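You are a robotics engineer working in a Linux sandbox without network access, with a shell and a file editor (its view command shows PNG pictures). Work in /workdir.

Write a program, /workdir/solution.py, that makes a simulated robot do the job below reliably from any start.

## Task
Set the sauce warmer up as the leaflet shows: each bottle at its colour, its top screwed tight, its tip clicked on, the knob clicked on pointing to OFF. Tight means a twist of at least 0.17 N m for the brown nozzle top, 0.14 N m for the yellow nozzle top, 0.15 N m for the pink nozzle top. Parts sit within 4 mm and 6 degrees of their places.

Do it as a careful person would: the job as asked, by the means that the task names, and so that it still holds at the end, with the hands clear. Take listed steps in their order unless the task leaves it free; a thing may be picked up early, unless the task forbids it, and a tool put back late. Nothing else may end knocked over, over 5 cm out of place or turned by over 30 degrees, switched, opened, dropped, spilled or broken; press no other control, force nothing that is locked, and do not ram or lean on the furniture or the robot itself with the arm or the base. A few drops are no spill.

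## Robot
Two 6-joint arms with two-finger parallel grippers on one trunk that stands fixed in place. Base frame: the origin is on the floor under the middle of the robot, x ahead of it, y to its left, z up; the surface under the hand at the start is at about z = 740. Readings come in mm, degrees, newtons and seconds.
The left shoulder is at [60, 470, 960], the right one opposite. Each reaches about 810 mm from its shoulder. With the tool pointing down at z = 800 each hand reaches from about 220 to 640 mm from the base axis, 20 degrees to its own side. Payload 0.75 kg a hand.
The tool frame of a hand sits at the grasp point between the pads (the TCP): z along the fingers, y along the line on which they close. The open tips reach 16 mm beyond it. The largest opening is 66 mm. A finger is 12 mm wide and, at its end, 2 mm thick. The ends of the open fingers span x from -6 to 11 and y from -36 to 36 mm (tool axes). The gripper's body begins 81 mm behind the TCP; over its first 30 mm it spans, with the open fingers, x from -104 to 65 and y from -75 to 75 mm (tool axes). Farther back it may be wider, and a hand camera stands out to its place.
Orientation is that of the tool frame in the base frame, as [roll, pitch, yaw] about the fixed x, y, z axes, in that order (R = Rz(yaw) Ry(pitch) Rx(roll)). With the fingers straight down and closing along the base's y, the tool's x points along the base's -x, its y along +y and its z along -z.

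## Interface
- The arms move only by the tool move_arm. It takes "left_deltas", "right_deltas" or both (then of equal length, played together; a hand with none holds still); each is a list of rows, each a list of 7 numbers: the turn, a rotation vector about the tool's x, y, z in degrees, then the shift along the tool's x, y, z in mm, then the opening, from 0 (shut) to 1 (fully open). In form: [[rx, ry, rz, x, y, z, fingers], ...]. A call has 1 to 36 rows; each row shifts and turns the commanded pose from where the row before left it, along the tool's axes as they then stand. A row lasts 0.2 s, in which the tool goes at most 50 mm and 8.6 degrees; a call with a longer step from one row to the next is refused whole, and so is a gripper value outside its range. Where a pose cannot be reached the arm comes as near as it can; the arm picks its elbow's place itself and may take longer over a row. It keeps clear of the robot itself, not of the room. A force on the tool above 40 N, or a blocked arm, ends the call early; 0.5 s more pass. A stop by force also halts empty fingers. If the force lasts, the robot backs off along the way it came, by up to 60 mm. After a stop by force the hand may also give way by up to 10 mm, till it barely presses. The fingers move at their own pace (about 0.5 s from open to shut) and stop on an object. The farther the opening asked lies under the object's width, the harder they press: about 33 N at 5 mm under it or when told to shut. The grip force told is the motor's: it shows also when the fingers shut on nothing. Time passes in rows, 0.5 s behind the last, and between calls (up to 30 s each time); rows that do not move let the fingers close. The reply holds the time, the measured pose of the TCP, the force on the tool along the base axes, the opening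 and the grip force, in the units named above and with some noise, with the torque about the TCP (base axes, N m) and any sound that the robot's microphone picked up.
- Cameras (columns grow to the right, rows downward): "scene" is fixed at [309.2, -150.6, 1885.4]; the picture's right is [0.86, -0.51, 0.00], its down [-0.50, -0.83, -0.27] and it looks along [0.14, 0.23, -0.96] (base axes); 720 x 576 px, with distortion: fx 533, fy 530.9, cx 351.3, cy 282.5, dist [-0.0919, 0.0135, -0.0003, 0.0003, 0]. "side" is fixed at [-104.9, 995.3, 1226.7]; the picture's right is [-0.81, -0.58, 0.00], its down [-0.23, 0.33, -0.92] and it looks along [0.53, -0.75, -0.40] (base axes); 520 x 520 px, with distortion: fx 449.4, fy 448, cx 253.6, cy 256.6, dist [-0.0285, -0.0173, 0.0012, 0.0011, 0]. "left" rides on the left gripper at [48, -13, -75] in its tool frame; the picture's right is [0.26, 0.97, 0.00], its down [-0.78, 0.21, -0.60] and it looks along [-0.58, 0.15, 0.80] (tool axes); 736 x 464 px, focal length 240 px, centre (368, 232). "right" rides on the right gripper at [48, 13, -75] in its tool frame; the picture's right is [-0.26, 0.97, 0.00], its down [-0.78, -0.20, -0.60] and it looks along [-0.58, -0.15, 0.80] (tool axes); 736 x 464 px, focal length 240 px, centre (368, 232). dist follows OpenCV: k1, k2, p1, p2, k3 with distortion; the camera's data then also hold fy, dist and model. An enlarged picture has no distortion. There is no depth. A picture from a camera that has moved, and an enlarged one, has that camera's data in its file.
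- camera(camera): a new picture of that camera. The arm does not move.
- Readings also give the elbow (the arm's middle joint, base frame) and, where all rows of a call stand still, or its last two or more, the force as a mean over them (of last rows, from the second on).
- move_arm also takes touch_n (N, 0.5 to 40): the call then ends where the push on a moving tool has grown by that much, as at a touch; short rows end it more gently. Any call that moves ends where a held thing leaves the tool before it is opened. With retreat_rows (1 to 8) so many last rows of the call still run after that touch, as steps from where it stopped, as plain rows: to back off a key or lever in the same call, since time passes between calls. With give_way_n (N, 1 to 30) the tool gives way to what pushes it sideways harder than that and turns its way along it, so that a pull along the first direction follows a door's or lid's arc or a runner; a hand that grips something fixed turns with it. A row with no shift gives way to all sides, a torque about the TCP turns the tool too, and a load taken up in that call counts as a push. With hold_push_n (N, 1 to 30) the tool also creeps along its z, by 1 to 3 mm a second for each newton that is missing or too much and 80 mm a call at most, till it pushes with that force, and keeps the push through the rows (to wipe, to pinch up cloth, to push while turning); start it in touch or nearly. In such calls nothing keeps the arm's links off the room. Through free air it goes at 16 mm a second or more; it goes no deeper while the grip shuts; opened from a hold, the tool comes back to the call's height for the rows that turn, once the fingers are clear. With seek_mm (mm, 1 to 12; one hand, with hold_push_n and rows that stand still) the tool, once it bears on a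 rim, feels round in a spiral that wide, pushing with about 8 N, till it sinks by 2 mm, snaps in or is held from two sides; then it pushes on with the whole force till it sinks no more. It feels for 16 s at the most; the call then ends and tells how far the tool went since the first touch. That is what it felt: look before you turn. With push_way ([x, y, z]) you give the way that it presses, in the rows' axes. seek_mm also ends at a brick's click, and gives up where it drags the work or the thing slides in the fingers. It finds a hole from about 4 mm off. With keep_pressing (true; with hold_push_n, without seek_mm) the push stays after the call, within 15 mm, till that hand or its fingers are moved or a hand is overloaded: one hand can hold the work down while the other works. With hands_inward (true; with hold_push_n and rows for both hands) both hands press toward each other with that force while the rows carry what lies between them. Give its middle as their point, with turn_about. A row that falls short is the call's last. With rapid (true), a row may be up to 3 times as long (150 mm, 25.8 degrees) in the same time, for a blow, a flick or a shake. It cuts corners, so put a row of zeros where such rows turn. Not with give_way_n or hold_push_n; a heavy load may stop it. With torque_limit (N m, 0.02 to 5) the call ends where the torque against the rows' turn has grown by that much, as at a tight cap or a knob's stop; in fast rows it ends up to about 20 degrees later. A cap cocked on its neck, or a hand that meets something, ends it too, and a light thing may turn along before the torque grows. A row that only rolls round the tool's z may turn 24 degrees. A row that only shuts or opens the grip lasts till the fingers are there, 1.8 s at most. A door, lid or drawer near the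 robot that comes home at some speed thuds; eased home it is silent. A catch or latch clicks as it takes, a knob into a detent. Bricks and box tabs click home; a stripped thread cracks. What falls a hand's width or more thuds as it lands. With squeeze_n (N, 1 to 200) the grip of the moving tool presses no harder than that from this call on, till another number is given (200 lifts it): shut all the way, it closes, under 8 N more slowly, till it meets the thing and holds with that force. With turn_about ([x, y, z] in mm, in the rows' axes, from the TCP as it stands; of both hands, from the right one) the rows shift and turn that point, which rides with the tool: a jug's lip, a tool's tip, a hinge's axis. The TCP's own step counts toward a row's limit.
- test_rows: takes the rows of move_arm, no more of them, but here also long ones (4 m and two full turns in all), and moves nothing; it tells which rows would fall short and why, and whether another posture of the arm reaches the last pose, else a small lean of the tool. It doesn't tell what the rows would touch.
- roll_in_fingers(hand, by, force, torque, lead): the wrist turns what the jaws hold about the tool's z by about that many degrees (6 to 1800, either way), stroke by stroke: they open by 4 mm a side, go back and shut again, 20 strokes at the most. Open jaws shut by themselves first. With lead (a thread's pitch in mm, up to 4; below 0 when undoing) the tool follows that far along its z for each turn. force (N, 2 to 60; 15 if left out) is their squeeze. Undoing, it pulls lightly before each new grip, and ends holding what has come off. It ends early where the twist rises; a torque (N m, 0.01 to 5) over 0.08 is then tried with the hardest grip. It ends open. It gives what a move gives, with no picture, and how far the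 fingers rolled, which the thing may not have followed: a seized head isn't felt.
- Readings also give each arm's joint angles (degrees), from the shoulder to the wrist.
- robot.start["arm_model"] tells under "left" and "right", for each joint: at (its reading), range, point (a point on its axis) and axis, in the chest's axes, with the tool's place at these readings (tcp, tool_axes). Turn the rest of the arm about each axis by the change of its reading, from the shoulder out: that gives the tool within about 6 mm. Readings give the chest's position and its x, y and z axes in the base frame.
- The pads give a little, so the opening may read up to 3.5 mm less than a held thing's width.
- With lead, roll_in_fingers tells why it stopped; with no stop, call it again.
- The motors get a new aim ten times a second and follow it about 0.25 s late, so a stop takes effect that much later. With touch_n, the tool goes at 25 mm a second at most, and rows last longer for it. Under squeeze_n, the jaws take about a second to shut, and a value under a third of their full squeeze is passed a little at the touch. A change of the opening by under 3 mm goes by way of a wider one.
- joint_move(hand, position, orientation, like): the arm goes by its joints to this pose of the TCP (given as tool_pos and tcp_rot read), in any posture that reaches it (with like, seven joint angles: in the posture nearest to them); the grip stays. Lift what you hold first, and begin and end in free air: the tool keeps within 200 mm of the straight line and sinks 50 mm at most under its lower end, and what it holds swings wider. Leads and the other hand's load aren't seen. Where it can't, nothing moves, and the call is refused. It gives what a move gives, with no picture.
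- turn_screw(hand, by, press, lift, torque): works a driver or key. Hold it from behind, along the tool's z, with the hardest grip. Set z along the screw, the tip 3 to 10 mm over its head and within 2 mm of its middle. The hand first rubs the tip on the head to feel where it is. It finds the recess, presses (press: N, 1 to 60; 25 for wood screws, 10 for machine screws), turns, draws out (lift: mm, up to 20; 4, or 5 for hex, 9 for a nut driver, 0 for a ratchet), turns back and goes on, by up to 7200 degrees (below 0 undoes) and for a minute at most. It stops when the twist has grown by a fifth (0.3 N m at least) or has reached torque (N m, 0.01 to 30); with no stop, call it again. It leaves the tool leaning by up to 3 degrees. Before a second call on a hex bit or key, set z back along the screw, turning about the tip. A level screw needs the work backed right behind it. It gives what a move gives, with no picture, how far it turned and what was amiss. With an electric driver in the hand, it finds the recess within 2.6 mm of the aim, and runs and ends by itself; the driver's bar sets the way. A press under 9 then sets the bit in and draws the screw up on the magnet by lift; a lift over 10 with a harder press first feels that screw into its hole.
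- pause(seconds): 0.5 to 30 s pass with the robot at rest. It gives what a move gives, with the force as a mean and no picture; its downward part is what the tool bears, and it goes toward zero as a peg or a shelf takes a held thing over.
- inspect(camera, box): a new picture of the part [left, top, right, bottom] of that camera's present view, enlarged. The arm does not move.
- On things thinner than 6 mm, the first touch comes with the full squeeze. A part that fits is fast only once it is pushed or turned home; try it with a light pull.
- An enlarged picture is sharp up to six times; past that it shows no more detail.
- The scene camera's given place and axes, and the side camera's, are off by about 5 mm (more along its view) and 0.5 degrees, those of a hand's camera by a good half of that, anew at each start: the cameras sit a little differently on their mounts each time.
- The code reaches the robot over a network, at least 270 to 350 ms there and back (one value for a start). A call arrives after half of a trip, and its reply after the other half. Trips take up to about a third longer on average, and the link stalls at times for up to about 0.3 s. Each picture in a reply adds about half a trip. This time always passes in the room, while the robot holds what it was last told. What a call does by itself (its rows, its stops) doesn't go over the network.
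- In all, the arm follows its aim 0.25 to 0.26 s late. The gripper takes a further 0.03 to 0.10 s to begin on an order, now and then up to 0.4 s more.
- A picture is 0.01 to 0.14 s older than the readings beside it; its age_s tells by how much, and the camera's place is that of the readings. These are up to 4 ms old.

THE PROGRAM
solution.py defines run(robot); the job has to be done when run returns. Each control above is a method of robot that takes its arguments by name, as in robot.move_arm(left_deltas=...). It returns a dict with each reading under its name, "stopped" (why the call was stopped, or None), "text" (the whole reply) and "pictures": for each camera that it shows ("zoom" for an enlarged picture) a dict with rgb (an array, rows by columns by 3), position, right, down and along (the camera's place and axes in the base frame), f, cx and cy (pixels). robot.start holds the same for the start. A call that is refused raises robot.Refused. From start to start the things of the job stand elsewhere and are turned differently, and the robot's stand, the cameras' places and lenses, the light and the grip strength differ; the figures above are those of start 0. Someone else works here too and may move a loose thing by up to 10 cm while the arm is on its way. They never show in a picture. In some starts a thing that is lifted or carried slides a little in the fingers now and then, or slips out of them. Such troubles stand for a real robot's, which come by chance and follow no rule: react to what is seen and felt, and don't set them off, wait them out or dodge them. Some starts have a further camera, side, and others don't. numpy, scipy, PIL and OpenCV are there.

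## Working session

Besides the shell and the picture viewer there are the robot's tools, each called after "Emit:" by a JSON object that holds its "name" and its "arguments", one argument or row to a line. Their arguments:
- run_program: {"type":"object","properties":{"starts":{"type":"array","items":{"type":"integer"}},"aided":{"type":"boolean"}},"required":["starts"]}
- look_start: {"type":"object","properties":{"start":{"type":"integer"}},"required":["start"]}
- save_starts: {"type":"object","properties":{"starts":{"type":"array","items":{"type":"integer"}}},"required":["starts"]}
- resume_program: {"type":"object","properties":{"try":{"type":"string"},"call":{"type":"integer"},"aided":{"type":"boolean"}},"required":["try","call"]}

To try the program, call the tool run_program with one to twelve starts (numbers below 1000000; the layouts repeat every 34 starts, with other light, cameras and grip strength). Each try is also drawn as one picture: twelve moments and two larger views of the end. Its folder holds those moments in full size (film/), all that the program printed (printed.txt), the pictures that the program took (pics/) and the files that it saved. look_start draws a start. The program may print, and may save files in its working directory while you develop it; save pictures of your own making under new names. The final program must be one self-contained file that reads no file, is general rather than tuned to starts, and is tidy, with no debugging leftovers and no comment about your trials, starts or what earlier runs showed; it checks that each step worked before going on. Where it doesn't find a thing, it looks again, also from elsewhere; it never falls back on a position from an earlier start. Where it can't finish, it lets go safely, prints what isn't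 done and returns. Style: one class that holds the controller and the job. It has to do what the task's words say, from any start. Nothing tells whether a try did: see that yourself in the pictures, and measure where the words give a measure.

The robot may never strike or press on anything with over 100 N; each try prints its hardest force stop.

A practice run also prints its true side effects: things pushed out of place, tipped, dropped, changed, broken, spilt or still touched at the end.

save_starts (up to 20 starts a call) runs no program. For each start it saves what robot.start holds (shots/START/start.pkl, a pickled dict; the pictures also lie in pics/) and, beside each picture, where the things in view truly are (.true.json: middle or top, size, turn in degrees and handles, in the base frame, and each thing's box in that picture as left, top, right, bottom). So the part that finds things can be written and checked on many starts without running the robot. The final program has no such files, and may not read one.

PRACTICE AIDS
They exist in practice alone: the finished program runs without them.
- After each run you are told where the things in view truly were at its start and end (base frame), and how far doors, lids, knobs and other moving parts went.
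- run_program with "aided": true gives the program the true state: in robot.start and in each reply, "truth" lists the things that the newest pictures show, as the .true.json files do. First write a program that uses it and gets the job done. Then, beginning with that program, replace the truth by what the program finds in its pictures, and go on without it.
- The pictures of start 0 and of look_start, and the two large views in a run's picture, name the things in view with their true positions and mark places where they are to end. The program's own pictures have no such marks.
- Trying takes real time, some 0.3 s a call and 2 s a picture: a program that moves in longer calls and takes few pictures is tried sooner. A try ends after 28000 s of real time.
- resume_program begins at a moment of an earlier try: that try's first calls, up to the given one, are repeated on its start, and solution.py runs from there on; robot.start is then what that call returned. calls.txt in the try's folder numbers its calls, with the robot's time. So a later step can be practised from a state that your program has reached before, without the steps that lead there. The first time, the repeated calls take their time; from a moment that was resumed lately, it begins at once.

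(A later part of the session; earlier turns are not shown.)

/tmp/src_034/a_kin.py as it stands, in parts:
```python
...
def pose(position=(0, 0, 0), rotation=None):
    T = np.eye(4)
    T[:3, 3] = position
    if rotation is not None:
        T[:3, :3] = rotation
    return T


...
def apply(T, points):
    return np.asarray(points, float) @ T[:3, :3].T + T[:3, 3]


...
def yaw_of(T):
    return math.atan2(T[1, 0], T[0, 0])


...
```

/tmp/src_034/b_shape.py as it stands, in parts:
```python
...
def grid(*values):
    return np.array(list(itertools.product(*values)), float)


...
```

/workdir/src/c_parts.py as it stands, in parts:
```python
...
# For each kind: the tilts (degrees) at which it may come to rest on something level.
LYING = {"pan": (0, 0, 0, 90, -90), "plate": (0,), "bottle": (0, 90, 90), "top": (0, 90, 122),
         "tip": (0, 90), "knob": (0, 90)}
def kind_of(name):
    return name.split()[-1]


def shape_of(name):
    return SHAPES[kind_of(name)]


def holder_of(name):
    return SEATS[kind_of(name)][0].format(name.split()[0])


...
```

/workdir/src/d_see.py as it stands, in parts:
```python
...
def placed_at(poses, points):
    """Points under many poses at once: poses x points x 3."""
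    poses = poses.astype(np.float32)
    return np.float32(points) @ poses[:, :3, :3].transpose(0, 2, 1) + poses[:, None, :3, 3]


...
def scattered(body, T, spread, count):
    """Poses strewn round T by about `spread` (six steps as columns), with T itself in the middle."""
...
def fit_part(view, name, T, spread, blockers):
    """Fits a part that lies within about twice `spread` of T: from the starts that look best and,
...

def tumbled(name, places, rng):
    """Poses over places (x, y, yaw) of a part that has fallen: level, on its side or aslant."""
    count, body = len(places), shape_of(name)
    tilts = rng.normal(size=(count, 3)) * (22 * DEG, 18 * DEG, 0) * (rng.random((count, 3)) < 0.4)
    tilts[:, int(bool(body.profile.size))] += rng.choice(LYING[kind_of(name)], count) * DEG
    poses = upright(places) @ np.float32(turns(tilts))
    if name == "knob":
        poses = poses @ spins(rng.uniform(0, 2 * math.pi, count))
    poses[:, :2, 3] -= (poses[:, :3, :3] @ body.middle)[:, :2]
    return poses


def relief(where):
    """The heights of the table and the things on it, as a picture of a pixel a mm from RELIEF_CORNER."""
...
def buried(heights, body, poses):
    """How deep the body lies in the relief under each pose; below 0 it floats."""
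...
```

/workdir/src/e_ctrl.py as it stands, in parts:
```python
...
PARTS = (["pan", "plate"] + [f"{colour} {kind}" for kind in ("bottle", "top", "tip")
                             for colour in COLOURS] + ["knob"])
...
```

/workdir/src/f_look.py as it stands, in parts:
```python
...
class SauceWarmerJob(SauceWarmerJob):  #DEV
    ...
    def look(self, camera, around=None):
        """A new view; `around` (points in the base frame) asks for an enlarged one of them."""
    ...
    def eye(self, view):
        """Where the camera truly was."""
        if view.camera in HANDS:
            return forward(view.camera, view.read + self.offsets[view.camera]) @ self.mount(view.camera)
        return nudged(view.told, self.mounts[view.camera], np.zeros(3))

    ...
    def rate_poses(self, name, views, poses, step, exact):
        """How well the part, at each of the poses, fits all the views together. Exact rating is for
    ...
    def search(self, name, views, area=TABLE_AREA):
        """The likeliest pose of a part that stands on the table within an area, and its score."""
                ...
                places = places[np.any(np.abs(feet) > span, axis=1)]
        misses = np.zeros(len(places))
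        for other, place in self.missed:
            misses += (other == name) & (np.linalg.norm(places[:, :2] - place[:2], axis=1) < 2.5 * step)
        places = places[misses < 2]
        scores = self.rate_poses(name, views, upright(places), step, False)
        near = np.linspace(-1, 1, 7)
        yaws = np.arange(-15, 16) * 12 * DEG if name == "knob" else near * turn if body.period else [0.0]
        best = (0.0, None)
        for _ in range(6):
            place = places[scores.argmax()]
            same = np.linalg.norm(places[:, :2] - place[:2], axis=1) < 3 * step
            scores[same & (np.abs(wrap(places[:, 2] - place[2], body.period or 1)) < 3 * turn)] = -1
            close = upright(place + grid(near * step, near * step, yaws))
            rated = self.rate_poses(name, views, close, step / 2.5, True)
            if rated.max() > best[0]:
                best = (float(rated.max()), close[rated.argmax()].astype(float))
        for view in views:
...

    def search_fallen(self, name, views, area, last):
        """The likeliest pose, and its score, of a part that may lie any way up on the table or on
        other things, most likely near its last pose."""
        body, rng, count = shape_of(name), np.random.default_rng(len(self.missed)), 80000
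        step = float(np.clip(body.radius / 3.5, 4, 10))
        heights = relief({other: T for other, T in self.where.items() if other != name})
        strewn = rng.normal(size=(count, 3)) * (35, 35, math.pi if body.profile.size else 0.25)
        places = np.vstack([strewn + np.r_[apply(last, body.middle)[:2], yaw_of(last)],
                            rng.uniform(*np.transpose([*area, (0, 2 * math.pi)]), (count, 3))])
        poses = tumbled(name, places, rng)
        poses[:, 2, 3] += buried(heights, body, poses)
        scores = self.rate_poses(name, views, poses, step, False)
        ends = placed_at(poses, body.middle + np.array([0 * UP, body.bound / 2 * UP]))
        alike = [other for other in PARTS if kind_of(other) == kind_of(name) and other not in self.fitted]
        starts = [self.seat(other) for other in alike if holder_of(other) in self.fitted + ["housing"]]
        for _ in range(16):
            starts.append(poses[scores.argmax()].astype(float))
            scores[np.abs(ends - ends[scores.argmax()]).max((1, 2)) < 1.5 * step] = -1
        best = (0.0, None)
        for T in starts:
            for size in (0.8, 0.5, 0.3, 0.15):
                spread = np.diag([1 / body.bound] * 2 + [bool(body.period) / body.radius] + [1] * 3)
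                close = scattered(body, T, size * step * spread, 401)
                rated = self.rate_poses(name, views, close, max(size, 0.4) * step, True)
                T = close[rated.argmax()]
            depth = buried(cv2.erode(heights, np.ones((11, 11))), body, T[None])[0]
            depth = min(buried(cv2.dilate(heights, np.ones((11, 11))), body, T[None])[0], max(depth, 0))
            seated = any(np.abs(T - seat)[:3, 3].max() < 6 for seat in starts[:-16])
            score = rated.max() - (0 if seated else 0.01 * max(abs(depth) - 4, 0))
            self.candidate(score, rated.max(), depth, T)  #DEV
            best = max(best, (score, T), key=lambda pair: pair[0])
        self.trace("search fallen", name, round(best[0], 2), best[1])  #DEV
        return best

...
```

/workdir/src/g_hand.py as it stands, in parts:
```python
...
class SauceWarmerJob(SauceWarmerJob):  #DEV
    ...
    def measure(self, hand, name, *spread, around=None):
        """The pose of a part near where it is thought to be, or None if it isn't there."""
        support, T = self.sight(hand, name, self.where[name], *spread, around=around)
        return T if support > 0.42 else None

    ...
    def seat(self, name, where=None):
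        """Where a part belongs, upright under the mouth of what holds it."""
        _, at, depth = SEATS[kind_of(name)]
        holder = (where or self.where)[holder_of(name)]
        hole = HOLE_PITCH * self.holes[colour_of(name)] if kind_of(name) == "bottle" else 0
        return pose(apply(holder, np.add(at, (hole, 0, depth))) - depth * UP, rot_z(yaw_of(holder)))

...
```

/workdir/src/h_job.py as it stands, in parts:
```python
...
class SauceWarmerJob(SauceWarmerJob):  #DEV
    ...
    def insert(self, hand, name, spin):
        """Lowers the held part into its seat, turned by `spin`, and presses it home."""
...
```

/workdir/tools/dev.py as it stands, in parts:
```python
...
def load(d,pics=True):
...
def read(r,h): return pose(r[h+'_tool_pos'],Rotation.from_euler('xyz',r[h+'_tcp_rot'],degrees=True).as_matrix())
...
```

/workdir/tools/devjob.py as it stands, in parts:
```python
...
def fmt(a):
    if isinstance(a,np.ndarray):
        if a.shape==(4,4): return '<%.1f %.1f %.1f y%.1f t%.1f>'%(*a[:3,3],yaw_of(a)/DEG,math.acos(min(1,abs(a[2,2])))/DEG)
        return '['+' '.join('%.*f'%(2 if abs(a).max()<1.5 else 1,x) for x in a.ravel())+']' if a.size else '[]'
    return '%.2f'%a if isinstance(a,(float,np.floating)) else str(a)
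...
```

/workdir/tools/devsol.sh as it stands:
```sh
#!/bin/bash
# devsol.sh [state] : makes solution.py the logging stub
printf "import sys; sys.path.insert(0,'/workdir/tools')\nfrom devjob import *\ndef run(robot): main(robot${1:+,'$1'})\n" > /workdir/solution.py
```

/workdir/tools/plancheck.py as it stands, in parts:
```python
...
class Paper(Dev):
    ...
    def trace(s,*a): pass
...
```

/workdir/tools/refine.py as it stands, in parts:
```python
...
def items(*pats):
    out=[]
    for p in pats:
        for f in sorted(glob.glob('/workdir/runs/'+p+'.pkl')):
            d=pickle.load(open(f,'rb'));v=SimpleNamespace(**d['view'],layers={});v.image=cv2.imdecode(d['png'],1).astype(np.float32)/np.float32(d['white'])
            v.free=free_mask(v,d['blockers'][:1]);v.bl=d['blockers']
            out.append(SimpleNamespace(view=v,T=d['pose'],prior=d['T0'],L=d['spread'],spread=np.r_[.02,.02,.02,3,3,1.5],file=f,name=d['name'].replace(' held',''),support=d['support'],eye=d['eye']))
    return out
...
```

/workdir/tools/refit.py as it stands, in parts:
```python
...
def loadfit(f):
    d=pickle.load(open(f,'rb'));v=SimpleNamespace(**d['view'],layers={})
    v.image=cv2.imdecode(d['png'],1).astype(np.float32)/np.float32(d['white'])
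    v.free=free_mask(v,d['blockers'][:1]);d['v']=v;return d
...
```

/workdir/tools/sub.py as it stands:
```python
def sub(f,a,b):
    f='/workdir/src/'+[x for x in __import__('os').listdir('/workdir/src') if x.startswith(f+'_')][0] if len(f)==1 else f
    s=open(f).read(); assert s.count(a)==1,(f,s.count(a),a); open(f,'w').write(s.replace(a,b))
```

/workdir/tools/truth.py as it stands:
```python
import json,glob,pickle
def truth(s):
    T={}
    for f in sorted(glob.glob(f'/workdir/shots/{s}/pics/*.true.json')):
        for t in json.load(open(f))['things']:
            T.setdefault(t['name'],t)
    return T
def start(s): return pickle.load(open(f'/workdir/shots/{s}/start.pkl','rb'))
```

```bash
cd /workdir && python3 - <<'E'
import sys; sys.path.insert(0,'tools')
from sub import sub
sub('f',"""        poses = tumbled(name, places, rng)
        poses[:, 2, 3] += buried(heights, body, poses)
        scores = self.rate_poses(name, views, poses, step, False)
""","""        spread = step * np.diag([1 / body.bound] * 2 + [bool(body.period) / body.radius] + [1] * 3)
        poses = tumbled(name, places, rng)
        for size in (1.2, 0.7, 0):
            poses[:, 2, 3] += buried(heights, body, poses)
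            scores = self.rate_poses(name, views, poses, step, False)
            if size:
                poses = np.vstack(poses[np.argsort(-scores)[:400], None]
                                  @ scattered(body, np.eye(4), size * spread, 101))
""")
sub('f',"""                spread = np.diag([1 / body.bound] * 2 + [bool(body.period) / body.radius] + [1] * 3)
                close = scattered(body, T, size * step * spread, 401)
""","""                close = scattered(body, T, size * spread, 401)
""")
E
python3 tools/spot.py $(ls runs/034_start152/spot* runs/034_start156/spot* runs/034_start153/spot* | xargs -n1 | sed 's/runs.//')
```

```text
034_start152/spot_0062.pkl ([556.0, 472.0, 786.0], -21.0, 89)
  search pan 0.38 <559.3 467.2 740.0 y156.4 t0.0>
  search fallen pan 0.58 <544.1 420.8 794.0 y155.3 t88.7>
   True [561.5 458.5 793.1] 3s
034_start152/spot_0071.pkl ([556.0, 472.0, 786.0], -21.0, 89)
  search pan 0.41 <560.5 466.4 740.0 y158.4 t0.0>
  search fallen pan 0.42 <557.4 466.1 746.2 y-19.7 t5.2>
   True [560.5 466.4 781.5] 3s
034_start152/spot_0080.pkl ([556.0, 472.0, 786.0], -21.0, 89)
  search pan 0.41 <558.7 466.2 740.0 y158.4 t0.0>
  search fallen pan 0.41 <553.8 456.1 742.4 y-21.1 t10.4>
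   True [558.7 466.2 781.5] 3s
034_start152/spot_0089.pkl ([556.0, 472.0, 786.0], -21.0, 89)
  search pan 0.41 <561.0 465.4 740.0 y158.4 t0.0>
  search fallen pan 0.42 <559.7 464.7 737.6 y-21.5 t1.5>
   True [561.0 465.4 781.5] 3s
034_start152/spot_0098.pkl ([556.0, 472.0, 786.0], -21.0, 89)
  search pan 0.42 <558.1 466.7 740.0 y158.4 t0.0>
  search fallen pan 0.43 <558.7 464.6 738.4 y-21.5 t1.5>
   True [558.1 466.7 781.5] 3s
034_start152/spot_0107.pkl ([556.0, 472.0, 786.0], -21.0, 89)
  search pan 0.41 <557.9 466.4 740.0 y158.4 t0.0>
  search fallen pan 0.43 <559.6 465.4 737.6 y-21.3 t0.7>
   True [557.9 466.4 781.5] 3s
034_start152/spot_0369.pkl ([370.0, 369.0, 757.0], -109.0, 0)
  search plate 0.62 <371.6 364.3 740.0 y71.0 t0.0>
  search fallen plate 0.65 <371.3 365.3 734.7 y69.9 t3.6>
   True [371.6 364.3 760.2] 3s
034_start152/spot_0411.pkl ([380.0, -48.0, 766.0], -133.0, 90)
  search yellow bottle 0.19 <447.1 208.2 740.0 y0.0 t0.0>
  search fallen yellow bottle 0.64 <317.8 -3.0 761.7 y-86.4 t84.5>
   True [376.2 -48.3 768.8] 2s
034_start152/spot_0421.pkl ([380.0, -48.0, 766.0], -133.0, 90)
  search yellow bottle 0.40 <338.4 -29.6 740.0 y0.0 t0.0>
  search fallen yellow bottle 0.74 <421.2 -107.8 794.4 y-47.0 t73.7>
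   True [374.8 -53.6 773.5] 3s
034_start152/spot_0473.pkl ([533.0, -31.0, 749.0], 92.0, 0)
  search pink tip 0.69 <529.9 -36.3 740.0 y0.0 t0.0>
  search fallen pink tip 0.73 <533.8 -34.4 737.9 y-98.0 t12.7>
   True [529.9 -36.3 749.4] 3s
034_start153/spot_0393.pkl ([540.0, 383.0, 761.0], 110.0, 0)
  search brown top 0.61 <534.1 383.5 740.0 y0.0 t0.0>
  search fallen brown top 0.64 <534.0 383.6 740.4 y-8.7 t3.0>
   True [534.1 383.5 761.0] 4s
034_start153/spot_0416.pkl ([540.0, 383.0, 761.0], 110.0, 0)
  search brown top 0.59 <534.2 384.7 740.0 y0.0 t0.0>
  search fallen brown top 0.63 <533.6 382.9 738.5 y-112.0 t4.9>
   True [534.2 384.7 761.0] 4s
034_start153/spot_0439.pkl ([540.0, 383.0, 761.0], 110.0, 0)
  search brown top 0.60 <532.7 384.3 740.0 y0.0 t0.0>
  search fallen brown top 0.61 <533.7 384.7 741.3 y-1.9 t7.8>
   True [532.7 384.3 761.0] 4s
034_start156/spot_0063.pkl ([658.0, 553.0, 828.0], -70.0, 37)
  search pan 0.30 <575.3 397.2 740.0 y86.4 t0.0>
  search fallen pan 0.52 <696.4 576.3 812.6 y-32.7 t44.0>
   True [725.2 576.5 842.5] 3s
034_start156/spot_0100.pkl ([455.0, 490.0, 757.0], -99.0, 0)
  search plate 0.63 <455.0 494.3 740.0 y80.8 t0.0>
  search fallen plate 0.66 <454.8 493.6 733.3 y81.0 t2.4>
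   True [455.0 494.3 760.2] 4s
034_start156/spot_0122.pkl ([562.0, 325.0, 788.0], -96.0, 0)
  search housing 0.56 <559.6 330.6 740.0 y-94.4 t0.0>
   True [559.6 330.6 781.9] 0s
034_start156/spot_0131.pkl ([568.0, 312.0, 822.0], -96.0, 26)
  search plate 0.10 <577.9 173.4 740.0 y86.8 t0.0>
  search fallen plate 0.59 <562.9 310.7 806.3 y85.0 t26.2>
   True [569.3 316.9 824.5] 3s
034_start156/spot_0221.pkl ([480.0, -216.0, 766.0], 29.0, 90)
  search brown bottle 0.38 <446.8 -171.2 740.0 y0.0 t0.0>
  search fallen brown bottle 0.67 <444.4 -148.9 776.3 y120.5 t85.2>
   True [482.4 -212.4 770.0] 2s
034_start156/spot_0260.pkl ([432.0, 124.0, 761.0], -131.0, 0)
  search brown top 0.60 <433.0 127.0 740.0 y0.0 t0.0>
  search fallen brown top 0.58 <431.1 126.3 738.2 y-59.6 t11.7>
   True [433.0 127.0 761.0] 3s
```

```bash
cd /workdir && python3 - <<'E'
import sys; sys.path.insert(0,'tools')
from sub import sub
s=open('src/f_look.py').read()
a=s.index("    def search_fallen(");b=s.index("        best = (0.0, None)\n        for T in starts:")
s=s[:a]+'''    def search_fallen(self, name, views, area, last):
        """The likeliest pose, and its score, of a part that may lie any way up on the table or on
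        other things, most likely near its last pose."""
        body, rng, count = shape_of(name), np.random.default_rng(len(self.missed)), 40000
        step = float(np.clip(body.radius / 3.5, 4, 10))
        spread = step * np.diag([1 / body.bound] * 2 + [bool(body.period) / body.radius] + [1] * 3)
        heights = relief({other: T for other, T in self.where.items() if other != name})
        strewn = rng.normal(size=(count, 3)) * (35, 35, math.pi if body.profile.size else 0.25)
        places = np.vstack([strewn + np.r_[apply(last, body.middle)[:2], yaw_of(last)],
                            rng.uniform(*np.transpose([*area, (0, 2 * math.pi)]), (count, 3))])
        alike = [other for other in PARTS if kind_of(other) == kind_of(name) and other not in self.fitted]
        seats = [self.seat(other) for other in alike if holder_of(other) in self.fitted + ["housing"]]
        starts = []
        for tilt in LYING[kind_of(name)]:
            poses = tumbled(name, places, tilt * DEG, rng)
            for size in (1.2, 0.7, 0):
                poses[:, 2, 3] += buried(heights, body, poses)
                scores = self.rate_poses(name, views, poses, step, False)
                if size:
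                    poses = np.vstack(poses[np.argsort(-scores)[:300], None]
                                      @ scattered(body, np.eye(4), size * spread, 101))
            ends = placed_at(poses, body.middle + np.array([0 * UP, body.bound / 2 * UP]))
            for _ in range(8):
                starts.append(poses[scores.argmax()])
                scores[np.abs(ends - ends[scores.argmax()]).max((1, 2)) < 1.5 * step] = -1
'''+s[b:]
open('src/f_look.py','w').write(s)
sub('f',"        for T in starts:\n","        for T in seats + starts:\n")
sub('f',"for seat in starts[:-16])","for seat in seats)")
sub('d','''def tumbled(name, places, rng):
    """Poses over places (x, y, yaw) of a part that has fallen: level, on its side or aslant."""''','''def tumbled(name, places, tilt, rng):
    """Poses over places (x, y, yaw) of a part that has fallen and lies at a tilt, or aslant of it."""''')
sub('d',"rng.choice(LYING[kind_of(name)], count) * DEG","tilt")
sub('c','''LYING = {"pan": (0, 0, 0, 90, -90), "plate": (0,), "bottle": (0, 90, 90), "top": (0, 90, 122),''','''LYING = {"pan": (0, 90, -90), "plate": (0,), "bottle": (0, 90), "top": (0, 90, 122),''')
E
python3 tools/spot.py $(ls runs/034_start152/spot* runs/034_start156/spot* runs/034_start153/spot* | xargs -n1 | sed 's/runs.//') | grep -v "  search [a-z]* *[a-z]* 0" | grep -v "search [bpy]"
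```

```text
034_start152/spot_0062.pkl ([556.0, 472.0, 786.0], -21.0, 89)
   True [561.7 459.2 792.1] 4s
034_start152/spot_0071.pkl ([556.0, 472.0, 786.0], -21.0, 89)
   True [563.3 462.0 784.8] 5s
034_start152/spot_0080.pkl ([556.0, 472.0, 786.0], -21.0, 89)
   True [560.9 465.6 784.5] 4s
034_start152/spot_0089.pkl ([556.0, 472.0, 786.0], -21.0, 89)
   True [560.9 466.6 784.4] 4s
034_start152/spot_0098.pkl ([556.0, 472.0, 786.0], -21.0, 89)
   True [559.9 466.8 784.0] 4s
034_start152/spot_0107.pkl ([556.0, 472.0, 786.0], -21.0, 89)
   True [561.6 465.7 785.0] 4s
034_start152/spot_0369.pkl ([370.0, 369.0, 757.0], -109.0, 0)
   True [371.6 364.3 760.2] 2s
034_start152/spot_0411.pkl ([380.0, -48.0, 766.0], -133.0, 90)
  search fallen yellow bottle 0.58 <318.0 1.6 759.7 y-30.5 t80.6>
   True [374.6 -45.1 771.8] 3s
034_start152/spot_0421.pkl ([380.0, -48.0, 766.0], -133.0, 90)
  search fallen yellow bottle 0.73 <430.4 -103.4 760.5 y-140.3 t88.4>
   True [377.3 -51.4 762.6] 3s
034_start152/spot_0473.pkl ([533.0, -31.0, 749.0], 92.0, 0)
  search fallen pink tip 0.73 <533.5 -34.7 737.4 y111.6 t11.1>
   True [529.9 -36.3 749.4] 3s
034_start153/spot_0393.pkl ([540.0, 383.0, 761.0], 110.0, 0)
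  search fallen brown top 0.63 <533.1 383.1 742.0 y73.4 t3.0>
   True [534.1 383.5 761.0] 5s
034_start153/spot_0416.pkl ([540.0, 383.0, 761.0], 110.0, 0)
  search fallen brown top 0.63 <534.0 384.4 739.8 y28.4 t2.8>
   True [534.2 384.7 761.0] 6s
034_start153/spot_0439.pkl ([540.0, 383.0, 761.0], 110.0, 0)
  search fallen brown top 0.60 <534.3 384.2 740.5 y143.4 t4.9>
   True [532.7 384.3 761.0] 6s
034_start156/spot_0063.pkl ([658.0, 553.0, 828.0], -70.0, 37)
   True [670.3 337.2 800.9] 5s
034_start156/spot_0100.pkl ([455.0, 490.0, 757.0], -99.0, 0)
   True [455.0 494.3 760.2] 2s
034_start156/spot_0122.pkl ([562.0, 325.0, 788.0], -96.0, 0)
   True [559.6 330.6 781.9] 0s
034_start156/spot_0131.pkl ([568.0, 312.0, 822.0], -96.0, 26)
   True [569.7 316.8 823.8] 2s
034_start156/spot_0221.pkl ([480.0, -216.0, 766.0], 29.0, 90)
  search fallen brown bottle 0.67 <445.9 -148.7 771.6 y150.7 t86.9>
   True [483.6 -212.5 767.5] 3s
034_start156/spot_0260.pkl ([432.0, 124.0, 761.0], -131.0, 0)
  search fallen brown top 0.59 <434.6 128.2 735.8 y84.2 t5.3>
   True [433.0 127.0 761.0] 5s
```

```bash
cd /workdir && python3 tools/spot.py 034_start152/spot_0080.pkl | tail -2; cat tools/refit.py | head -30; ls runs/029_start103/fits | grep -v jpg | head -20
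```

```text
  search fallen pan 0.50 <575.8 504.4 783.9 y158.9 t89.1>
   True [560.9 465.6 784.5] 5s
"""refit.py MAXSUPPORT RUNGLOB... : runs fit_part again on saved fits"""
import sys; sys.path.insert(0,'/workdir/tools')
from devjob import *
def loadfit(f):
    d=pickle.load(open(f,'rb'));v=SimpleNamespace(**d['view'],layers={})
    v.image=cv2.imdecode(d['png'],1).astype(np.float32)/np.float32(d['white'])
    v.free=free_mask(v,d['blockers'][:1]);d['v']=v;return d
def files(globs,lo,hi):
    for g in globs:
        for f in sorted(glob.glob(f'/workdir/runs/{g}/fits/*.pkl')):
            if lo<pickle.load(open(f,'rb'))['support']<hi: yield f
if __name__=='__main__':
    j=Dev.__new__(Dev);j.robot=SimpleNamespace(n=0)
    for f in files(sys.argv[2:],0.1,float(sys.argv[1])):
        d=loadfit(f);n=d['name'].replace(' held','');t=time.time()
        fit=fit_part(d['v'],n,d['T0'],d['spread'],d['blockers'])
        j.white={d['v'].camera:d['white']};j.eye=lambda v:d['eye'];j.robot.n+=1;j.shown(d['v'],n,fit)
        print(j.robot.n,f[14:-4].replace('/fits',''),'%.2f -> %.2f'%(d['support'],fit.support),fmt((d['eye']@fit.pose-d['eye']@d['pose'])[:3,3]),'%.1fs'%(time.time()-t))
0040_housing.pkl
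0042_pan.pkl
0047_pan_held.pkl
0049_pan_held.pkl
0056_pan_held.pkl
0058_pan_held.pkl
0065_pan.pkl
0067_pan.pkl
0069_pan.pkl
0070_pan.pkl
0075_housing.pkl
0077_pan.pkl
0083_pan_held.pkl
0085_pan_held.pkl
0088_pan_held.pkl
0095_pan.pkl
0097_plate.pkl
0105_plate_held.pkl
0107_plate_held.pkl
0113_plate_held.pkl
```

```bash
cd /workdir && cat > tools/hchk.py <<'E'
import sys; sys.path.insert(0,'/workdir/tools')
from refit import *
ims=[]
for run in sorted(glob.glob('/workdir/runs/02[89]_*')):
  for name in ('pan','plate'):
    if not os.path.exists(f'{run}/state_{name}.pkl'): continue
    st,n,_=pickle.load(open(f'{run}/state_{name}.pkl','rb'))
    H=st['where']['housing'];seat=st['where'][name]
    for f in sorted(glob.glob(f'{run}/fits/*_{name}_held.pkl'))[::-1]:
        if int(os.path.basename(f)[:4])>n: continue
        d=loadfit(f);T=d['eye']@d['pose']
        if np.linalg.norm((T-seat)[:2,3])<15 and T[2,3]-seat[2,3]>SEATS[name][2]+8: break
    else: continue
    v=d['v'];b=list(d['blockers'])+[(shape_of(name),d['pose'],1.5)]
    if name=='plate': b.append((shape_of('pan'),inv(d['eye'])@st['where']['pan'],-0.5))
    out=[]
    for sh in [(0,0),(12,0),(-25,0),(50,0),(-85,0),(0,15),(0,-25),(30,30),(0,70)]:
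        sp=np.diag([0.4*DEG,0.4*DEG,2.5/170,2.5,2.5,1])
        near=H@pose([*sh,0])
        fit=fit_part(v,'housing',inv(d['eye'])@near,sp,b)
        out.append('%.2f'%fit.support)
        if sh==(0,0): out.append('(sh %.2f %s)'%(fit.share,fmt((inv(H)@d['eye']@fit.pose)[:3,3])))
    print(run[14:],name,*out)
    ims.append(cv2.resize(np.clip(v.image[...,::-1],0,255).astype(np.uint8),(368,232)))
ims=ims[:16]
cv2.imwrite('/workdir/view/m.png',np.vstack([np.hstack(ims[k:k+4]) for k in range(0,len(ims)//4*4,4)]))
E
python3 tools/hchk.py
```

```text
028_start10 pan 0.97 (sh 0.13 [-0.34 0.01 0.25]) 0.90 0.87 0.86 0.86 0.88 0.34 0.00 0.00
028_start10 plate 0.79 (sh 0.05 [-0.65 -0.04 0.24]) 0.00 0.56 0.00 0.24 0.53 0.52 0.00 0.00
028_start11 pan 0.00 (sh 0.00 [-0.00 0.00 0.00]) 0.00 0.00 0.00 0.00 0.00 0.00 0.04 0.18
028_start11 plate 0.83 (sh 0.16 [-0.43 -0.03 -0.16]) 0.65 0.67 0.64 0.70 0.93 0.54 0.00 0.35
028_start18 pan 0.94 (sh 0.10 [0.00 0.16 0.00]) 0.90 0.99 0.79 1.00 0.44 0.00 0.29 0.14
028_start18 plate 0.83 (sh 0.12 [0.35 -0.12 -0.14]) 0.71 0.60 0.78 0.34 0.83 0.54 0.00 0.08
028_start31 pan 0.00 (sh 0.00 [-0.00 0.00 0.00]) 0.00 0.00 0.00 0.00 0.18 0.00 0.21 0.19
028_start31 plate 0.84 (sh 0.09 [0.30 -0.41 -0.18]) 0.81 0.65 0.83 0.33 0.87 0.51 0.00 0.15
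028_start8 pan 0.87 (sh 0.15 [-0.21 0.05 0.63]) 0.79 0.81 0.82 0.85 0.79 0.38 0.00 0.00
028_start8 plate 0.80 (sh 0.10 [-0.67 -0.24 0.04]) 0.82 0.68 0.80 0.35 0.89 0.49 0.00 0.16
029_start103 pan 0.97 (sh 0.15 [-0.17 0.01 0.10]) 0.94 0.87 0.83 0.92 0.92 0.30 0.00 0.00
029_start103 plate 0.82 (sh 0.12 [0.04 0.08 -0.01]) 0.68 0.61 0.67 0.34 0.83 0.53 0.00 0.00
029_start105 pan 0.00 (sh 0.00 [-0.00 -0.00 0.00]) 0.93 0.00 0.76 0.00 0.45 0.00 0.05 0.16
029_start105 plate 0.89 (sh 0.17 [-0.07 0.13 0.21]) 0.77 0.70 0.84 0.41 0.79 0.48 0.00 0.18
029_start108 pan 0.98 (sh 0.14 [0.02 -0.01 0.03]) 0.91 0.91 0.85 0.93 0.83 0.39 0.00 0.00
029_start111 pan 0.95 (sh 0.15 [-0.37 0.36 0.30]) 0.91 0.84 0.82 0.86 0.74 0.31 0.00 0.00
029_start111 plate 0.86 (sh 0.09 [-0.49 -0.09 0.27]) 0.84 0.62 0.79 0.31 0.88 0.51 0.00 0.13
029_start112 pan 0.93 (sh 0.12 [1.9 0.2 -0.4]) 0.90 0.89 0.88 0.87 0.51 0.36 0.00 0.00
029_start112 plate 0.85 (sh 0.07 [2.5 0.7 -0.4]) 0.73 0.63 0.00 0.30 0.00 0.49 0.00 0.00
```

View /workdir/view/m.png

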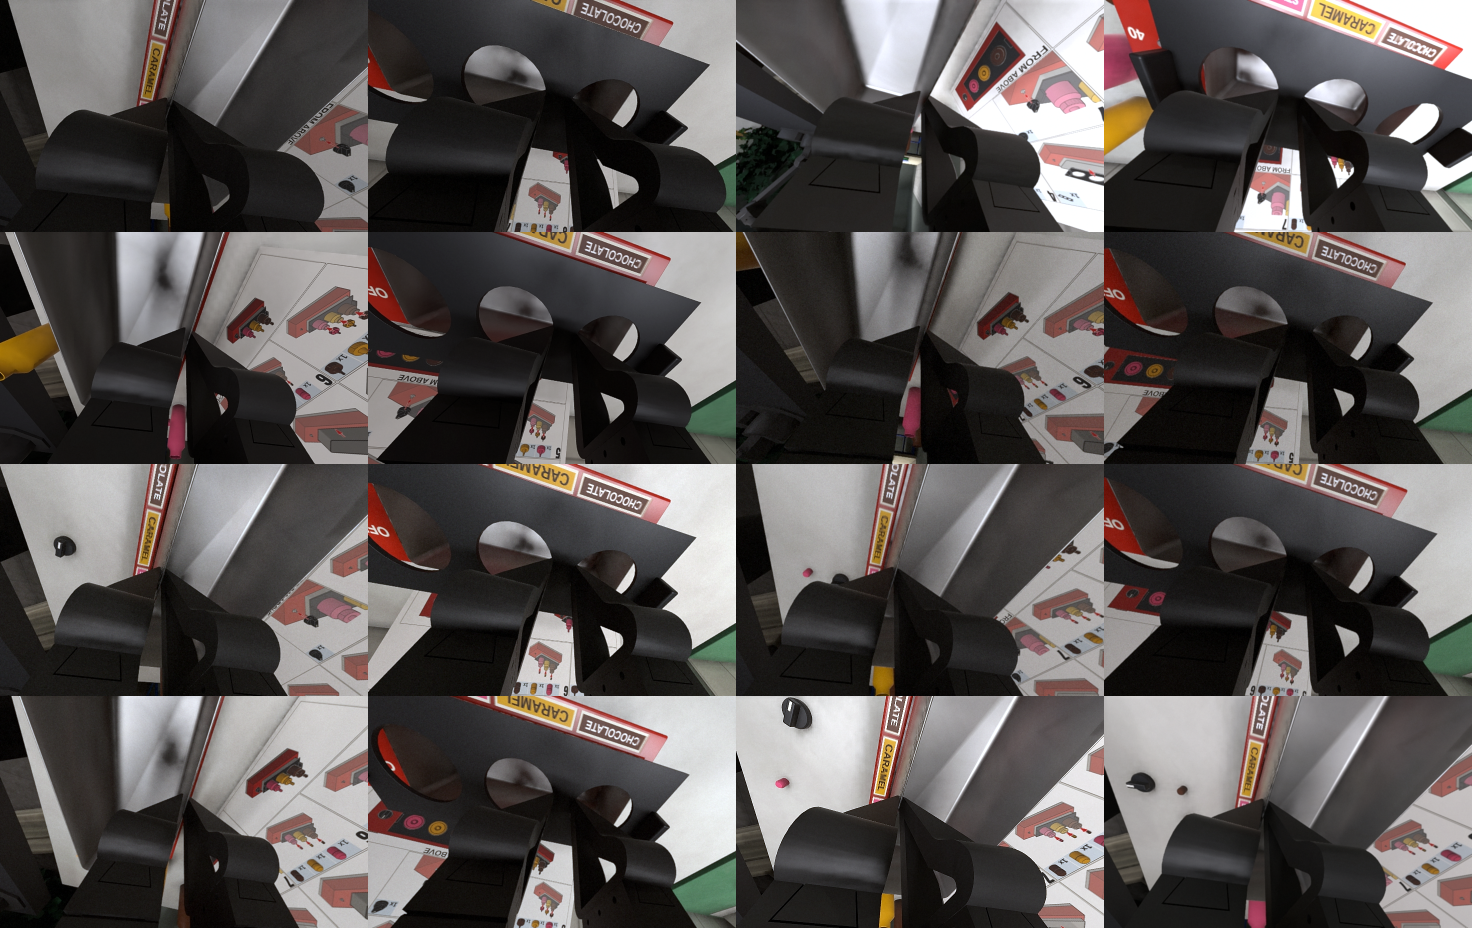

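```bash
cd /workdir && python3 - <<'E'
import sys; sys.path.insert(0,'tools')
from sub import sub
sub('h','''        """Measures again what the held part goes into, as far as the hand's camera sees it."""
        holder, depth = holder_of(name), SEATS[kind_of(name)][2]
        around = apply(self.seat(name), grid((-70, 70), (-70, 70), (depth,))) if name == "knob" else None
        seen = self.measure(hand, holder, 2.5, 0.4, 1.0, around=around)
        if seen is not None:
''','''        """Measures again what the held part goes into, as far as the hand's camera sees it."""
        holder, depth = holder_of(name), SEATS[kind_of(name)][2]
        around = apply(self.seat(name), grid((-70, 70), (-70, 70), (depth,))) if name == "knob" else None
        if name in ("pan", "plate"):
            seen = None if self.warmer_has_moved() else self.where[holder]
        else:
            seen = self.measure(hand, holder, 2.5, 0.4, 1.0, around=around)
        if seen is not None:
''')
sub('h','''    def look_at_seat(self''','''    def warmer_has_moved(self):
        """Whether the scene camera shows the housing elsewhere, for when a load hides it from the hand."""
        here = self.where["housing"]
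        score, T = self.search("housing", [self.look("scene")], area_round(here[:3, 3]))
        self.trace("moved?", score, *([(T - here)[:2, 3]] if score else []))  #DEV
        return score > 0.3 and np.linalg.norm((T - here)[:2, 3]) > 14

    def look_at_seat(self''')
sub('h','''            if name not in ("pan", "plate"):
                self.look_at_seat(hand, name)
''','''            self.look_at_seat(hand, name)
''')
sub('g',"[(v - 130, v + 130) for v in middle[:2]]","area_round(middle)")
sub('d','''def upright(places):''','''def area_round(point):
    return [(v - 130, v + 130) for v in point[:2]]


def upright(places):''')
E
tools/devsol.sh; python3 -c "
import sys; sys.path.insert(0,'tools')
from devjob import *"; python3 tools/plancheck.py 15 19 6 13 10
```

```text
15 l0/5 l0/1 >bbo:r20/4 l0/2 >ybo:r40/9 l12/3 >pbo:r20/7 l20/4 >bto:r30/5 l4/1 >yto:r0/3 l8/2 >pto:r0/4 l16/3(l16,104;l12,40) >bti:r0/3 l5/2 >yti:r0/3 l10/3 l22/4 l32/8 20s
19 l0/5 l0/1 >bbo:r30/6 l12/2 >ybo:r12/3 l0/1 >pbo:r0/2 l0/1 l8/2(l4,120;l4,40) >yto:r0/2 l4/1 >pto:r0/2 l4/1 l16/4 >yti:r0/2 l0/2 >pti:r0/3 l0/2 l24/7 20s
6 l0/5 l0/1 >bbo:r6/3 l0/1 >ybo:r0/2 l6/2 >pbo:r0/4 l20/3 >bto:r0/2 l0/1 >yto:r0/2 l4/1 >pto:r0/3 l16/3(l12,88;l12,40) >bti:r5/3 l0/2 >yti:r16/5 l5/2 l16/4 r32/7 25s
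13 l0/5 l0/1 >bbo:r30/5 l0/1 >ybo:r60/10 l0/1 >pbo:r40/9 l12/3 l30/4 >yto:r4/2 l0/1 >pto:r0/3 l12/2(l12,136;l8,40) >bti:r0/2 l0/1 l16/3 l16/3 l32/10 14s
10 >bto:l8/3 SLIDE[  0. -60.] >pti:l27/11 SLIDE[-0. 60.] l0/5 l0/1 >bbo:r0/2 l0/1 >ybo:r0/3 l12/2 r30/4 l0/1 >yto:r0/3 l12/2(l4,104;l4,40) r22/4(l30,104;l22,40) >bti:r0/2 l0/2 >yti:r0/4 l10/3 l27/5 r24/6 18s
```

Emit:
{"name": "run_program", "arguments": {
  "starts": [151,155,176,183,180,178]
}}

```text
start 151: the program ran to its end; ended at 2078 s after 950 calls; force stops 5, the hardest at 40 N; side effects: none; picture: runs/035_start151/film.png
truly, at the start (base frame, mm): warmer housing middle [544.0, 157.0, 788.0], turned -95.0 degrees; water pan middle [600.0, 501.0, 782.0], turned 102.0 degrees; bottle plate middle [435.0, 483.0, 757.0], turned -105.0 degrees; brown squeeze bottle middle [671.0, -321.0, 814.0], turned 158.0 degrees; yellow squeeze bottle middle [669.0, -122.0, 814.0], turned -174.0 degrees; pink squeeze bottle middle [640.0, -222.0, 814.0], turned 0.0 degrees; brown nozzle top middle [591.0, -73.0, 761.0], turned 125.0 degrees; brown tip cap middle [302.0, -303.0, 749.0], turned 108.0 degrees; yellow nozzle top middle [508.0, -216.0, 761.0], turned 74.0 degrees; yellow tip cap middle [510.0, -155.0, 749.0], turned 31.0 degrees; pink nozzle top middle [436.0, -234.0, 761.0], turned 171.0 degrees; pink tip cap middle [332.0, -82.0, 749.0], turned 119.0 degrees; thermostat knob middle [329.0, 46.0, 753.0], turned 129.0 degrees
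truly, at the end (base frame, mm): warmer housing middle [543.0, 157.0, 788.0], turned -95.0 degrees; water pan middle [551.0, 188.0, 802.0], turned 84.0 degrees; bottle plate middle [550.0, 189.0, 851.0], turned -96.0 degrees; brown squeeze bottle middle [556.0, 260.0, 838.0], turned -62.0 degrees; yellow squeeze bottle middle [549.0, 190.0, 838.0], turned 75.0 degrees; pink squeeze bottle middle [544.0, 118.0, 838.0], turned 34.0 degrees; brown nozzle top middle [556.0, 260.0, 921.0], turned -109.0 degrees; brown tip cap middle [556.0, 260.0, 942.0], turned 134.0 degrees; yellow nozzle top middle [549.0, 190.0, 921.0], turned -96.0 degrees; yellow tip cap middle [549.0, 190.0, 942.0], turned 12.0 degrees; pink nozzle top middle [544.0, 118.0, 921.0], turned -153.0 degrees; pink tip cap middle [544.0, 118.0, 942.0], turned 145.0 degrees; thermostat knob middle [538.0, 39.0, 840.0], turned -96.0 degrees
fitted 12 real 1751 cpu 138

start 155: the program ran to its end; ended at 2001 s after 911 calls; force stops 8, the hardest at 40 N; side effects: none; picture: runs/035_start155/film.png
truly, at the start (base frame, mm): warmer housing middle [476.0, 198.0, 788.0], turned 104.0 degrees; water pan middle [540.0, 505.0, 782.0], turned 114.0 degrees; bottle plate middle [295.0, 478.0, 757.0], turned 85.0 degrees; brown squeeze bottle middle [654.0, -196.0, 814.0], turned 23.0 degrees; yellow squeeze bottle middle [503.0, -68.0, 814.0], turned -58.0 degrees; pink squeeze bottle middle [533.0, -164.0, 814.0], turned 109.0 degrees; brown nozzle top middle [351.0, -44.0, 761.0], turned 9.0 degrees; brown tip cap middle [255.0, -94.0, 749.0], turned 68.0 degrees; yellow nozzle top middle [454.0, -140.0, 761.0], turned -93.0 degrees; yellow tip cap middle [408.0, -190.0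, 749.0], turned -127.0 degrees; pink nozzle top middle [305.0, -252.0, 761.0], turned 171.0 degrees; pink tip cap middle [585.0, -248.0, 749.0], turned 96.0 degrees; thermostat knob middle [292.0, 43.0, 753.0], turned 77.0 degrees; leaflet middle [712.0, 99.0, 873.0], turned -88.0 degrees
truly, at the end (base frame, mm): warmer housing middle [476.0, 198.0, 788.0], turned 104.0 degrees; water pan middle [478.0, 167.0, 802.0], turned 104.0 degrees; bottle plate middle [476.0, 167.0, 851.0], turned 104.0 degrees; brown squeeze bottle middle [493.0, 98.0, 838.0], turned -123.0 degrees; yellow squeeze bottle middle [476.0, 168.0, 838.0], turned 33.0 degrees; pink squeeze bottle middle [458.0, 235.0, 838.0], turned -107.0 degrees; brown nozzle top middle [493.0, 98.0, 921.0], turned -158.0 degrees; brown tip cap middle [493.0, 98.0, 942.0], turned 170.0 degrees; yellow nozzle top middle [476.0, 168.0, 921.0], turned 54.0 degrees; yellow tip cap middle [476.0, 168.0, 942.0], turned -138.0 degrees; pink nozzle top middle [458.0, 235.0, 921.0], turned -15.0 degrees; pink tip cap middle [458.0, 235.0, 942.0], turned 96.0 degrees; thermostat knob middle [442.0, 313.0, 840.0], turned 104.0 degrees
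fitted 12 real 1624 cpu 99

start 176: the program ran to its end; ended at 1821 s after 851 calls; force stops 3, the hardest at 40 N; side effects: none; picture: runs/035_start176/film.png
truly, at the start (base frame, mm): warmer housing middle [495.0, 105.0, 788.0], turned -86.0 degrees; water pan middle [557.0, 459.0, 782.0], turned 108.0 degrees; bottle plate middle [334.0, 323.0, 757.0], turned -93.0 degrees; brown squeeze bottle middle [639.0, -358.0, 814.0], turned 149.0 degrees; yellow squeeze bottle middle [528.0, -183.0, 814.0], turned -111.0 degrees; pink squeeze bottle middle [510.0, -287.0, 814.0], turned 41.0 degrees; brown nozzle top middle [414.0, -120.0, 761.0], turned -173.0 degrees; brown tip cap middle [607.0, -258.0, 749.0], turned 142.0 degrees; yellow nozzle top middle [431.0, -200.0, 761.0], turned 2.0 degrees; yellow tip cap middle [588.0, -152.0, 749.0], turned 177.0 degrees; pink nozzle top middle [328.0, -292.0, 761.0], turned 73.0 degrees; pink tip cap middle [274.0, 34.0, 749.0], turned -118.0 degrees; thermostat knob middle [305.0, 146.0, 753.0], turned -17.0 degrees; leaflet middle [700.0, 90.0, 873.0], turned -91.0 degrees
truly, at the end (base frame, mm): warmer housing middle [495.0, 105.0, 788.0], turned -86.0 degrees; water pan middle [497.0, 137.0, 802.0], turned 94.0 degrees; bottle plate middle [496.0, 137.0, 851.0], turned -86.0 degrees; brown squeeze bottle middle [491.0, 208.0, 838.0], turned -92.0 degrees; yellow squeeze bottle middle [496.0, 137.0, 838.0], turned 83.0 degrees; pink squeeze bottle middle [500.0, 66.0, 838.0], turned 130.0 degrees; brown nozzle top middle [491.0, 208.0, 921.0], turned -94.0 degrees; brown tip cap middle [491.0, 208.0, 942.0], turned 160.0 degrees; yellow nozzle top middle [496.0, 137.0,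 921.0], turned 157.0 degrees; yellow tip cap middle [496.0, 137.0, 942.0], turned 165.0 degrees; pink nozzle top middle [500.0, 66.0, 921.0], turned 136.0 degrees; pink tip cap middle [500.0, 66.0, 942.0], turned -39.0 degrees; thermostat knob middle [508.0, -14.0, 840.0], turned -86.0 degrees
Trouble: the housing isn't where it was.
fitted 12 real 1526 cpu 109

start 183: the program ran to its end; ended at 3130 s after 1346 calls; force stops 0; side effects: none; picture: runs/035_start183/film.png
truly, at the start (base frame, mm): warmer housing middle [546.0, 208.0, 788.0], turned -78.0 degrees; water pan middle [663.0, 528.0, 782.0], turned -44.0 degrees; bottle plate middle [448.0, 517.0, 757.0], turned -82.0 degrees; brown squeeze bottle middle [682.0, -220.0, 814.0], turned -21.0 degrees; yellow squeeze bottle middle [672.0, -13.0, 814.0], turned -78.0 degrees; pink squeeze bottle middle [706.0, -135.0, 814.0], turned 66.0 degrees; brown nozzle top middle [475.0, -46.0, 761.0], turned -66.0 degrees; brown tip cap middle [465.0, -173.0, 749.0], turned 83.0 degrees; yellow nozzle top middle [549.0, -156.0, 761.0], turned -10.0 degrees; yellow tip cap middle [341.0, -83.0, 749.0], turned -164.0 degrees; pink nozzle top middle [556.0, -234.0, 761.0], turned 141.0 degrees; pink tip cap middle [372.0, 312.0, 749.0], turned -178.0 degrees; thermostat knob middle [367.0, 160.0, 753.0], turned 99.0 degrees
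truly, at the end (base frame, mm): warmer housing middle [546.0, 208.0, 788.0], turned -78.0 degrees; water pan middle [543.0, 241.0, 802.0], turned -78.0 degrees; bottle plate middle [543.0, 241.0, 851.0], turned -79.0 degrees; brown squeeze bottle middle [529.0, 312.0, 839.0], turned 7.0 degrees; yellow squeeze bottle middle [544.0, 240.0, 838.0], turned 39.0 degrees; pink squeeze bottle middle [273.0, 57.0, 74.0], turned 112.0 degrees; brown nozzle top middle [475.0, -46.0, 761.0], turned -66.0 degrees; brown tip cap middle [465.0, -173.0, 749.0], turned 83.0 degrees; yellow nozzle top middle [549.0, -156.0, 761.0], turned -10.0 degrees; yellow tip cap middle [341.0, -83.0, 749.0], turned -164.0 degrees; pink nozzle top middle [556.0, -234.0, 761.0], turned 141.0 degrees; pink tip cap middle [372.0, 312.0, 749.0], turned -178.0 degrees; thermostat knob middle [367.0, 160.0, 753.0], turned 99.0 degrees
Trouble: the pink bottle could not be picked up.
Trouble: the pink bottle could not be picked up.
Trouble: the pink bottle could not be picked up.
Trouble: the pink bottle could not be picked up.
Not done: the pink bottle isn't fitted.
Not done: the brown top isn't fitted.
Not done: the yellow top isn't fitted.
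Not done: the pink top isn't fitted.
Not done: the brown tip isn't fitted.
Not done: the yellow tip isn't fitted.
Not done: the pink tip isn't fitted.
Not done: the knob isn't fitted.
fitted 4 real 2301 cpu 438

start 180: the program ran to its end; ended at 2116 s after 1030 calls; force stops 5, the hardest at 40 N; side effects: none; picture: runs/035_start180/film.png
truly, at the start (base frame, mm): warmer housing middle [470.0, 40.0, 788.0], turned -90.0 degrees; water pan middle [536.0, 371.0, 782.0], turned -97.0 degrees; bottle plate middle [348.0, 344.0, 757.0], turned -101.0 degrees; brown squeeze bottle middle [583.0, -344.0, 814.0], turned 144.0 degrees; yellow squeeze bottle middle [529.0, -193.0, 814.0], turned 172.0 degrees; pink squeeze bottle middle [640.0, -256.0, 814.0], turned -124.0 degrees; brown nozzle top middle [317.0, -82.0, 761.0], turned -63.0 degrees; brown tip cap middle [299.0, -399.0, 749.0], turned -76.0 degrees; yellow nozzle top middle [380.0, -293.0, 761.0], turned 63.0 degrees; yellow tip cap middle [366.0, -225.0, 749.0], turned 61.0 degrees; pink nozzle top middle [396.0, -380.0, 761.0], turned 154.0 degrees; pink tip cap middle [592.0, 39.0, 749.0], turned -109.0 degrees; thermostat knob middle [376.0, -153.0, 753.0], turned -2.0 degrees
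truly, at the end (base frame, mm): warmer housing middle [467.0, 34.0, 788.0], turned -92.0 degrees; water pan middle [473.0, 65.0, 802.0], turned -92.0 degrees; bottle plate middle [472.0, 65.0, 851.0], turned -92.0 degrees; brown squeeze bottle middle [476.0, 136.0, 838.0], turned -72.0 degrees; yellow squeeze bottle middle [472.0, 66.0, 838.0], turned -161.0 degrees; pink squeeze bottle middle [469.0, -7.0, 838.0], turned -23.0 degrees; brown nozzle top middle [476.0, 136.0, 921.0], turned 57.0 degrees; brown tip cap middle [476.0, 136.0, 942.0], turned -74.0 degrees; yellow nozzle top middle [472.0, 66.0, 921.0], turned 128.0 degrees; yellow tip cap middle [472.0, 66.0, 942.0], turned 89.0 degrees; pink nozzle top middle [469.0, -7.0, 921.0], turned -68.0 degrees; pink tip cap middle [469.0, -7.0, 942.0], turned -25.0 degrees; thermostat knob middle [467.0, -85.0, 840.0], turned -92.0 degrees
Trouble: the housing isn't where it was.
Trouble: the fingers missed the pink top.
fitted 12 real 1727 cpu 123

start 178: the program ran to its end; ended at 1774 s after 819 calls; force stops 3, the hardest at 40 N; side effects: none; picture: runs/035_start178/film.png
truly, at the start (base frame, mm): warmer housing middle [479.0, 76.0, 788.0], turned -93.0 degrees; water pan middle [541.0, 451.0, 782.0], turned -89.0 degrees; bottle plate middle [338.0, 378.0, 757.0], turned -57.0 degrees; brown squeeze bottle middle [566.0, -348.0, 814.0], turned 30.0 degrees; yellow squeeze bottle middle [546.0, -133.0, 814.0], turned -87.0 degrees; pink squeeze bottle middle [603.0, -222.0, 814.0], turned -75.0 degrees; brown nozzle top middle [303.0, -53.0, 761.0], turned -27.0 degrees; brown tip cap middle [582.0, 22.0, 749.0], turned -143.0 degrees; yellow nozzle top middle [443.0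, -215.0, 761.0], turned 101.0 degrees; yellow tip cap middle [335.0, -111.0, 749.0], turned 79.0 degrees; pink nozzle top middle [336.0, -289.0, 761.0], turned 150.0 degrees; pink tip cap middle [311.0, -198.0, 749.0], turned -51.0 degrees; thermostat knob middle [276.0, 49.0, 753.0], turned -18.0 degrees
truly, at the end (base frame, mm): warmer housing middle [476.0, 72.0, 788.0], turned -95.0 degrees; water pan middle [483.0, 104.0, 802.0], turned -95.0 degrees; bottle plate middle [482.0, 104.0, 851.0], turned -95.0 degrees; brown squeeze bottle middle [488.0, 175.0, 838.0], turned 115.0 degrees; yellow squeeze bottle middle [482.0, 105.0, 838.0], turned 81.0 degrees; pink squeeze bottle middle [475.0, 35.0, 838.0], turned 0.0 degrees; brown nozzle top middle [488.0, 175.0, 921.0], turned 44.0 degrees; brown tip cap middle [488.0, 175.0, 942.0], turned -87.0 degrees; yellow nozzle top middle [482.0, 105.0, 921.0], turned -148.0 degrees; yellow tip cap middle [482.0, 105.0, 942.0], turned 90.0 degrees; pink nozzle top middle [475.0, 35.0, 921.0], turned 128.0 degrees; pink tip cap middle [475.0, 35.0, 942.0], turned -28.0 degrees; thermostat knob middle [472.0, -47.0, 840.0], turned -94.0 degrees
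fitted 12 real 1493 cpu 110
```

```bash
cd /workdir && grep -h "moved?" runs/035_*/trace.txt | cut -c1-60 | paste - - - ; grep -H "FAILED\|LOST" runs/035_*/trace.txt | cut -c1-220; grep -n "SAVED" runs/035_start183/trace.txt
```

```text
  53  141.5 moved? 0.19 [-90.0 -126.0]	  75  182.7 moved? 0.18 [-90.0 -126.0]	  53  138.6 moved? 0.24 [-86.0 -82.0]
  85  195.5 moved? 0.23 [-82.0 -82.0]	  53  137.7 moved? 0.31 [-34.0 -2.0]	  75  184.1 moved? 0.29 [-34.0 -2.0]
 101  229.1 moved? 0.46 [2.0 -2.0]	 126  296.5 moved? 0.30 [2.0 -2.0]	 150  341.2 moved? 0.36 [2.0 -2.0]
 111  264.1 moved? 0.34 [2.0 -2.0]	 129  297.2 moved? 0.33 [-22.0 2.0]	 156  350.3 moved? 0.32 [-22.0 2.0]
 182  394.7 moved? 0.44 [2.0 -2.0]	  54  140.2 moved? 0.25 [-14.0 10.0]	  82  189.0 moved? 0.37 [2.0 2.0]
runs/035_start176/trace.txt:  53  137.7 FAILED look_at_seat:42 < insert:101 < place:204 < assemble:323 < work:359 the housing isn't where it was
runs/035_start180/trace.txt: 129  297.2 FAILED look_at_seat:42 < insert:101 < place:204 < assemble:323 < work:359 the housing isn't where it was
runs/035_start180/trace.txt: 676 1433.3 FAILED turn:246 < screw:280 < assemble:326 < work:359 the fingers missed the pink top
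runs/035_start183/trace.txt: 456 1045.0 FAILED fetch:407 < place:201 < assemble:323 < work:359 the pink bottle could not be picked up
runs/035_start183/trace.txt: 752 1735.5 FAILED fetch:407 < place:201 < assemble:323 < work:359 the pink bottle could not be picked up
runs/035_start183/trace.txt:1048 2424.1 FAILED fetch:407 < place:201 < assemble:323 < work:359 the pink bottle could not be picked up
runs/035_start183/trace.txt:1344 3118.2 FAILED fetch:407 < place:201 < assemble:323 < work:359 the pink bottle could not be picked up
23:  41   85.8 SAVED survey
46:  69  165.4 SAVED pan
73: 100  220.1 SAVED plate
102: 142  308.9 SAVED brown bottle
134: 187  406.7 SAVED yellow bottle
188: 456 1045.0 SAVED failed456
245: 752 1735.5 SAVED failed752
302:1048 2424.1 SAVED failed1048
359:1344 3118.2 SAVED failed1344
```

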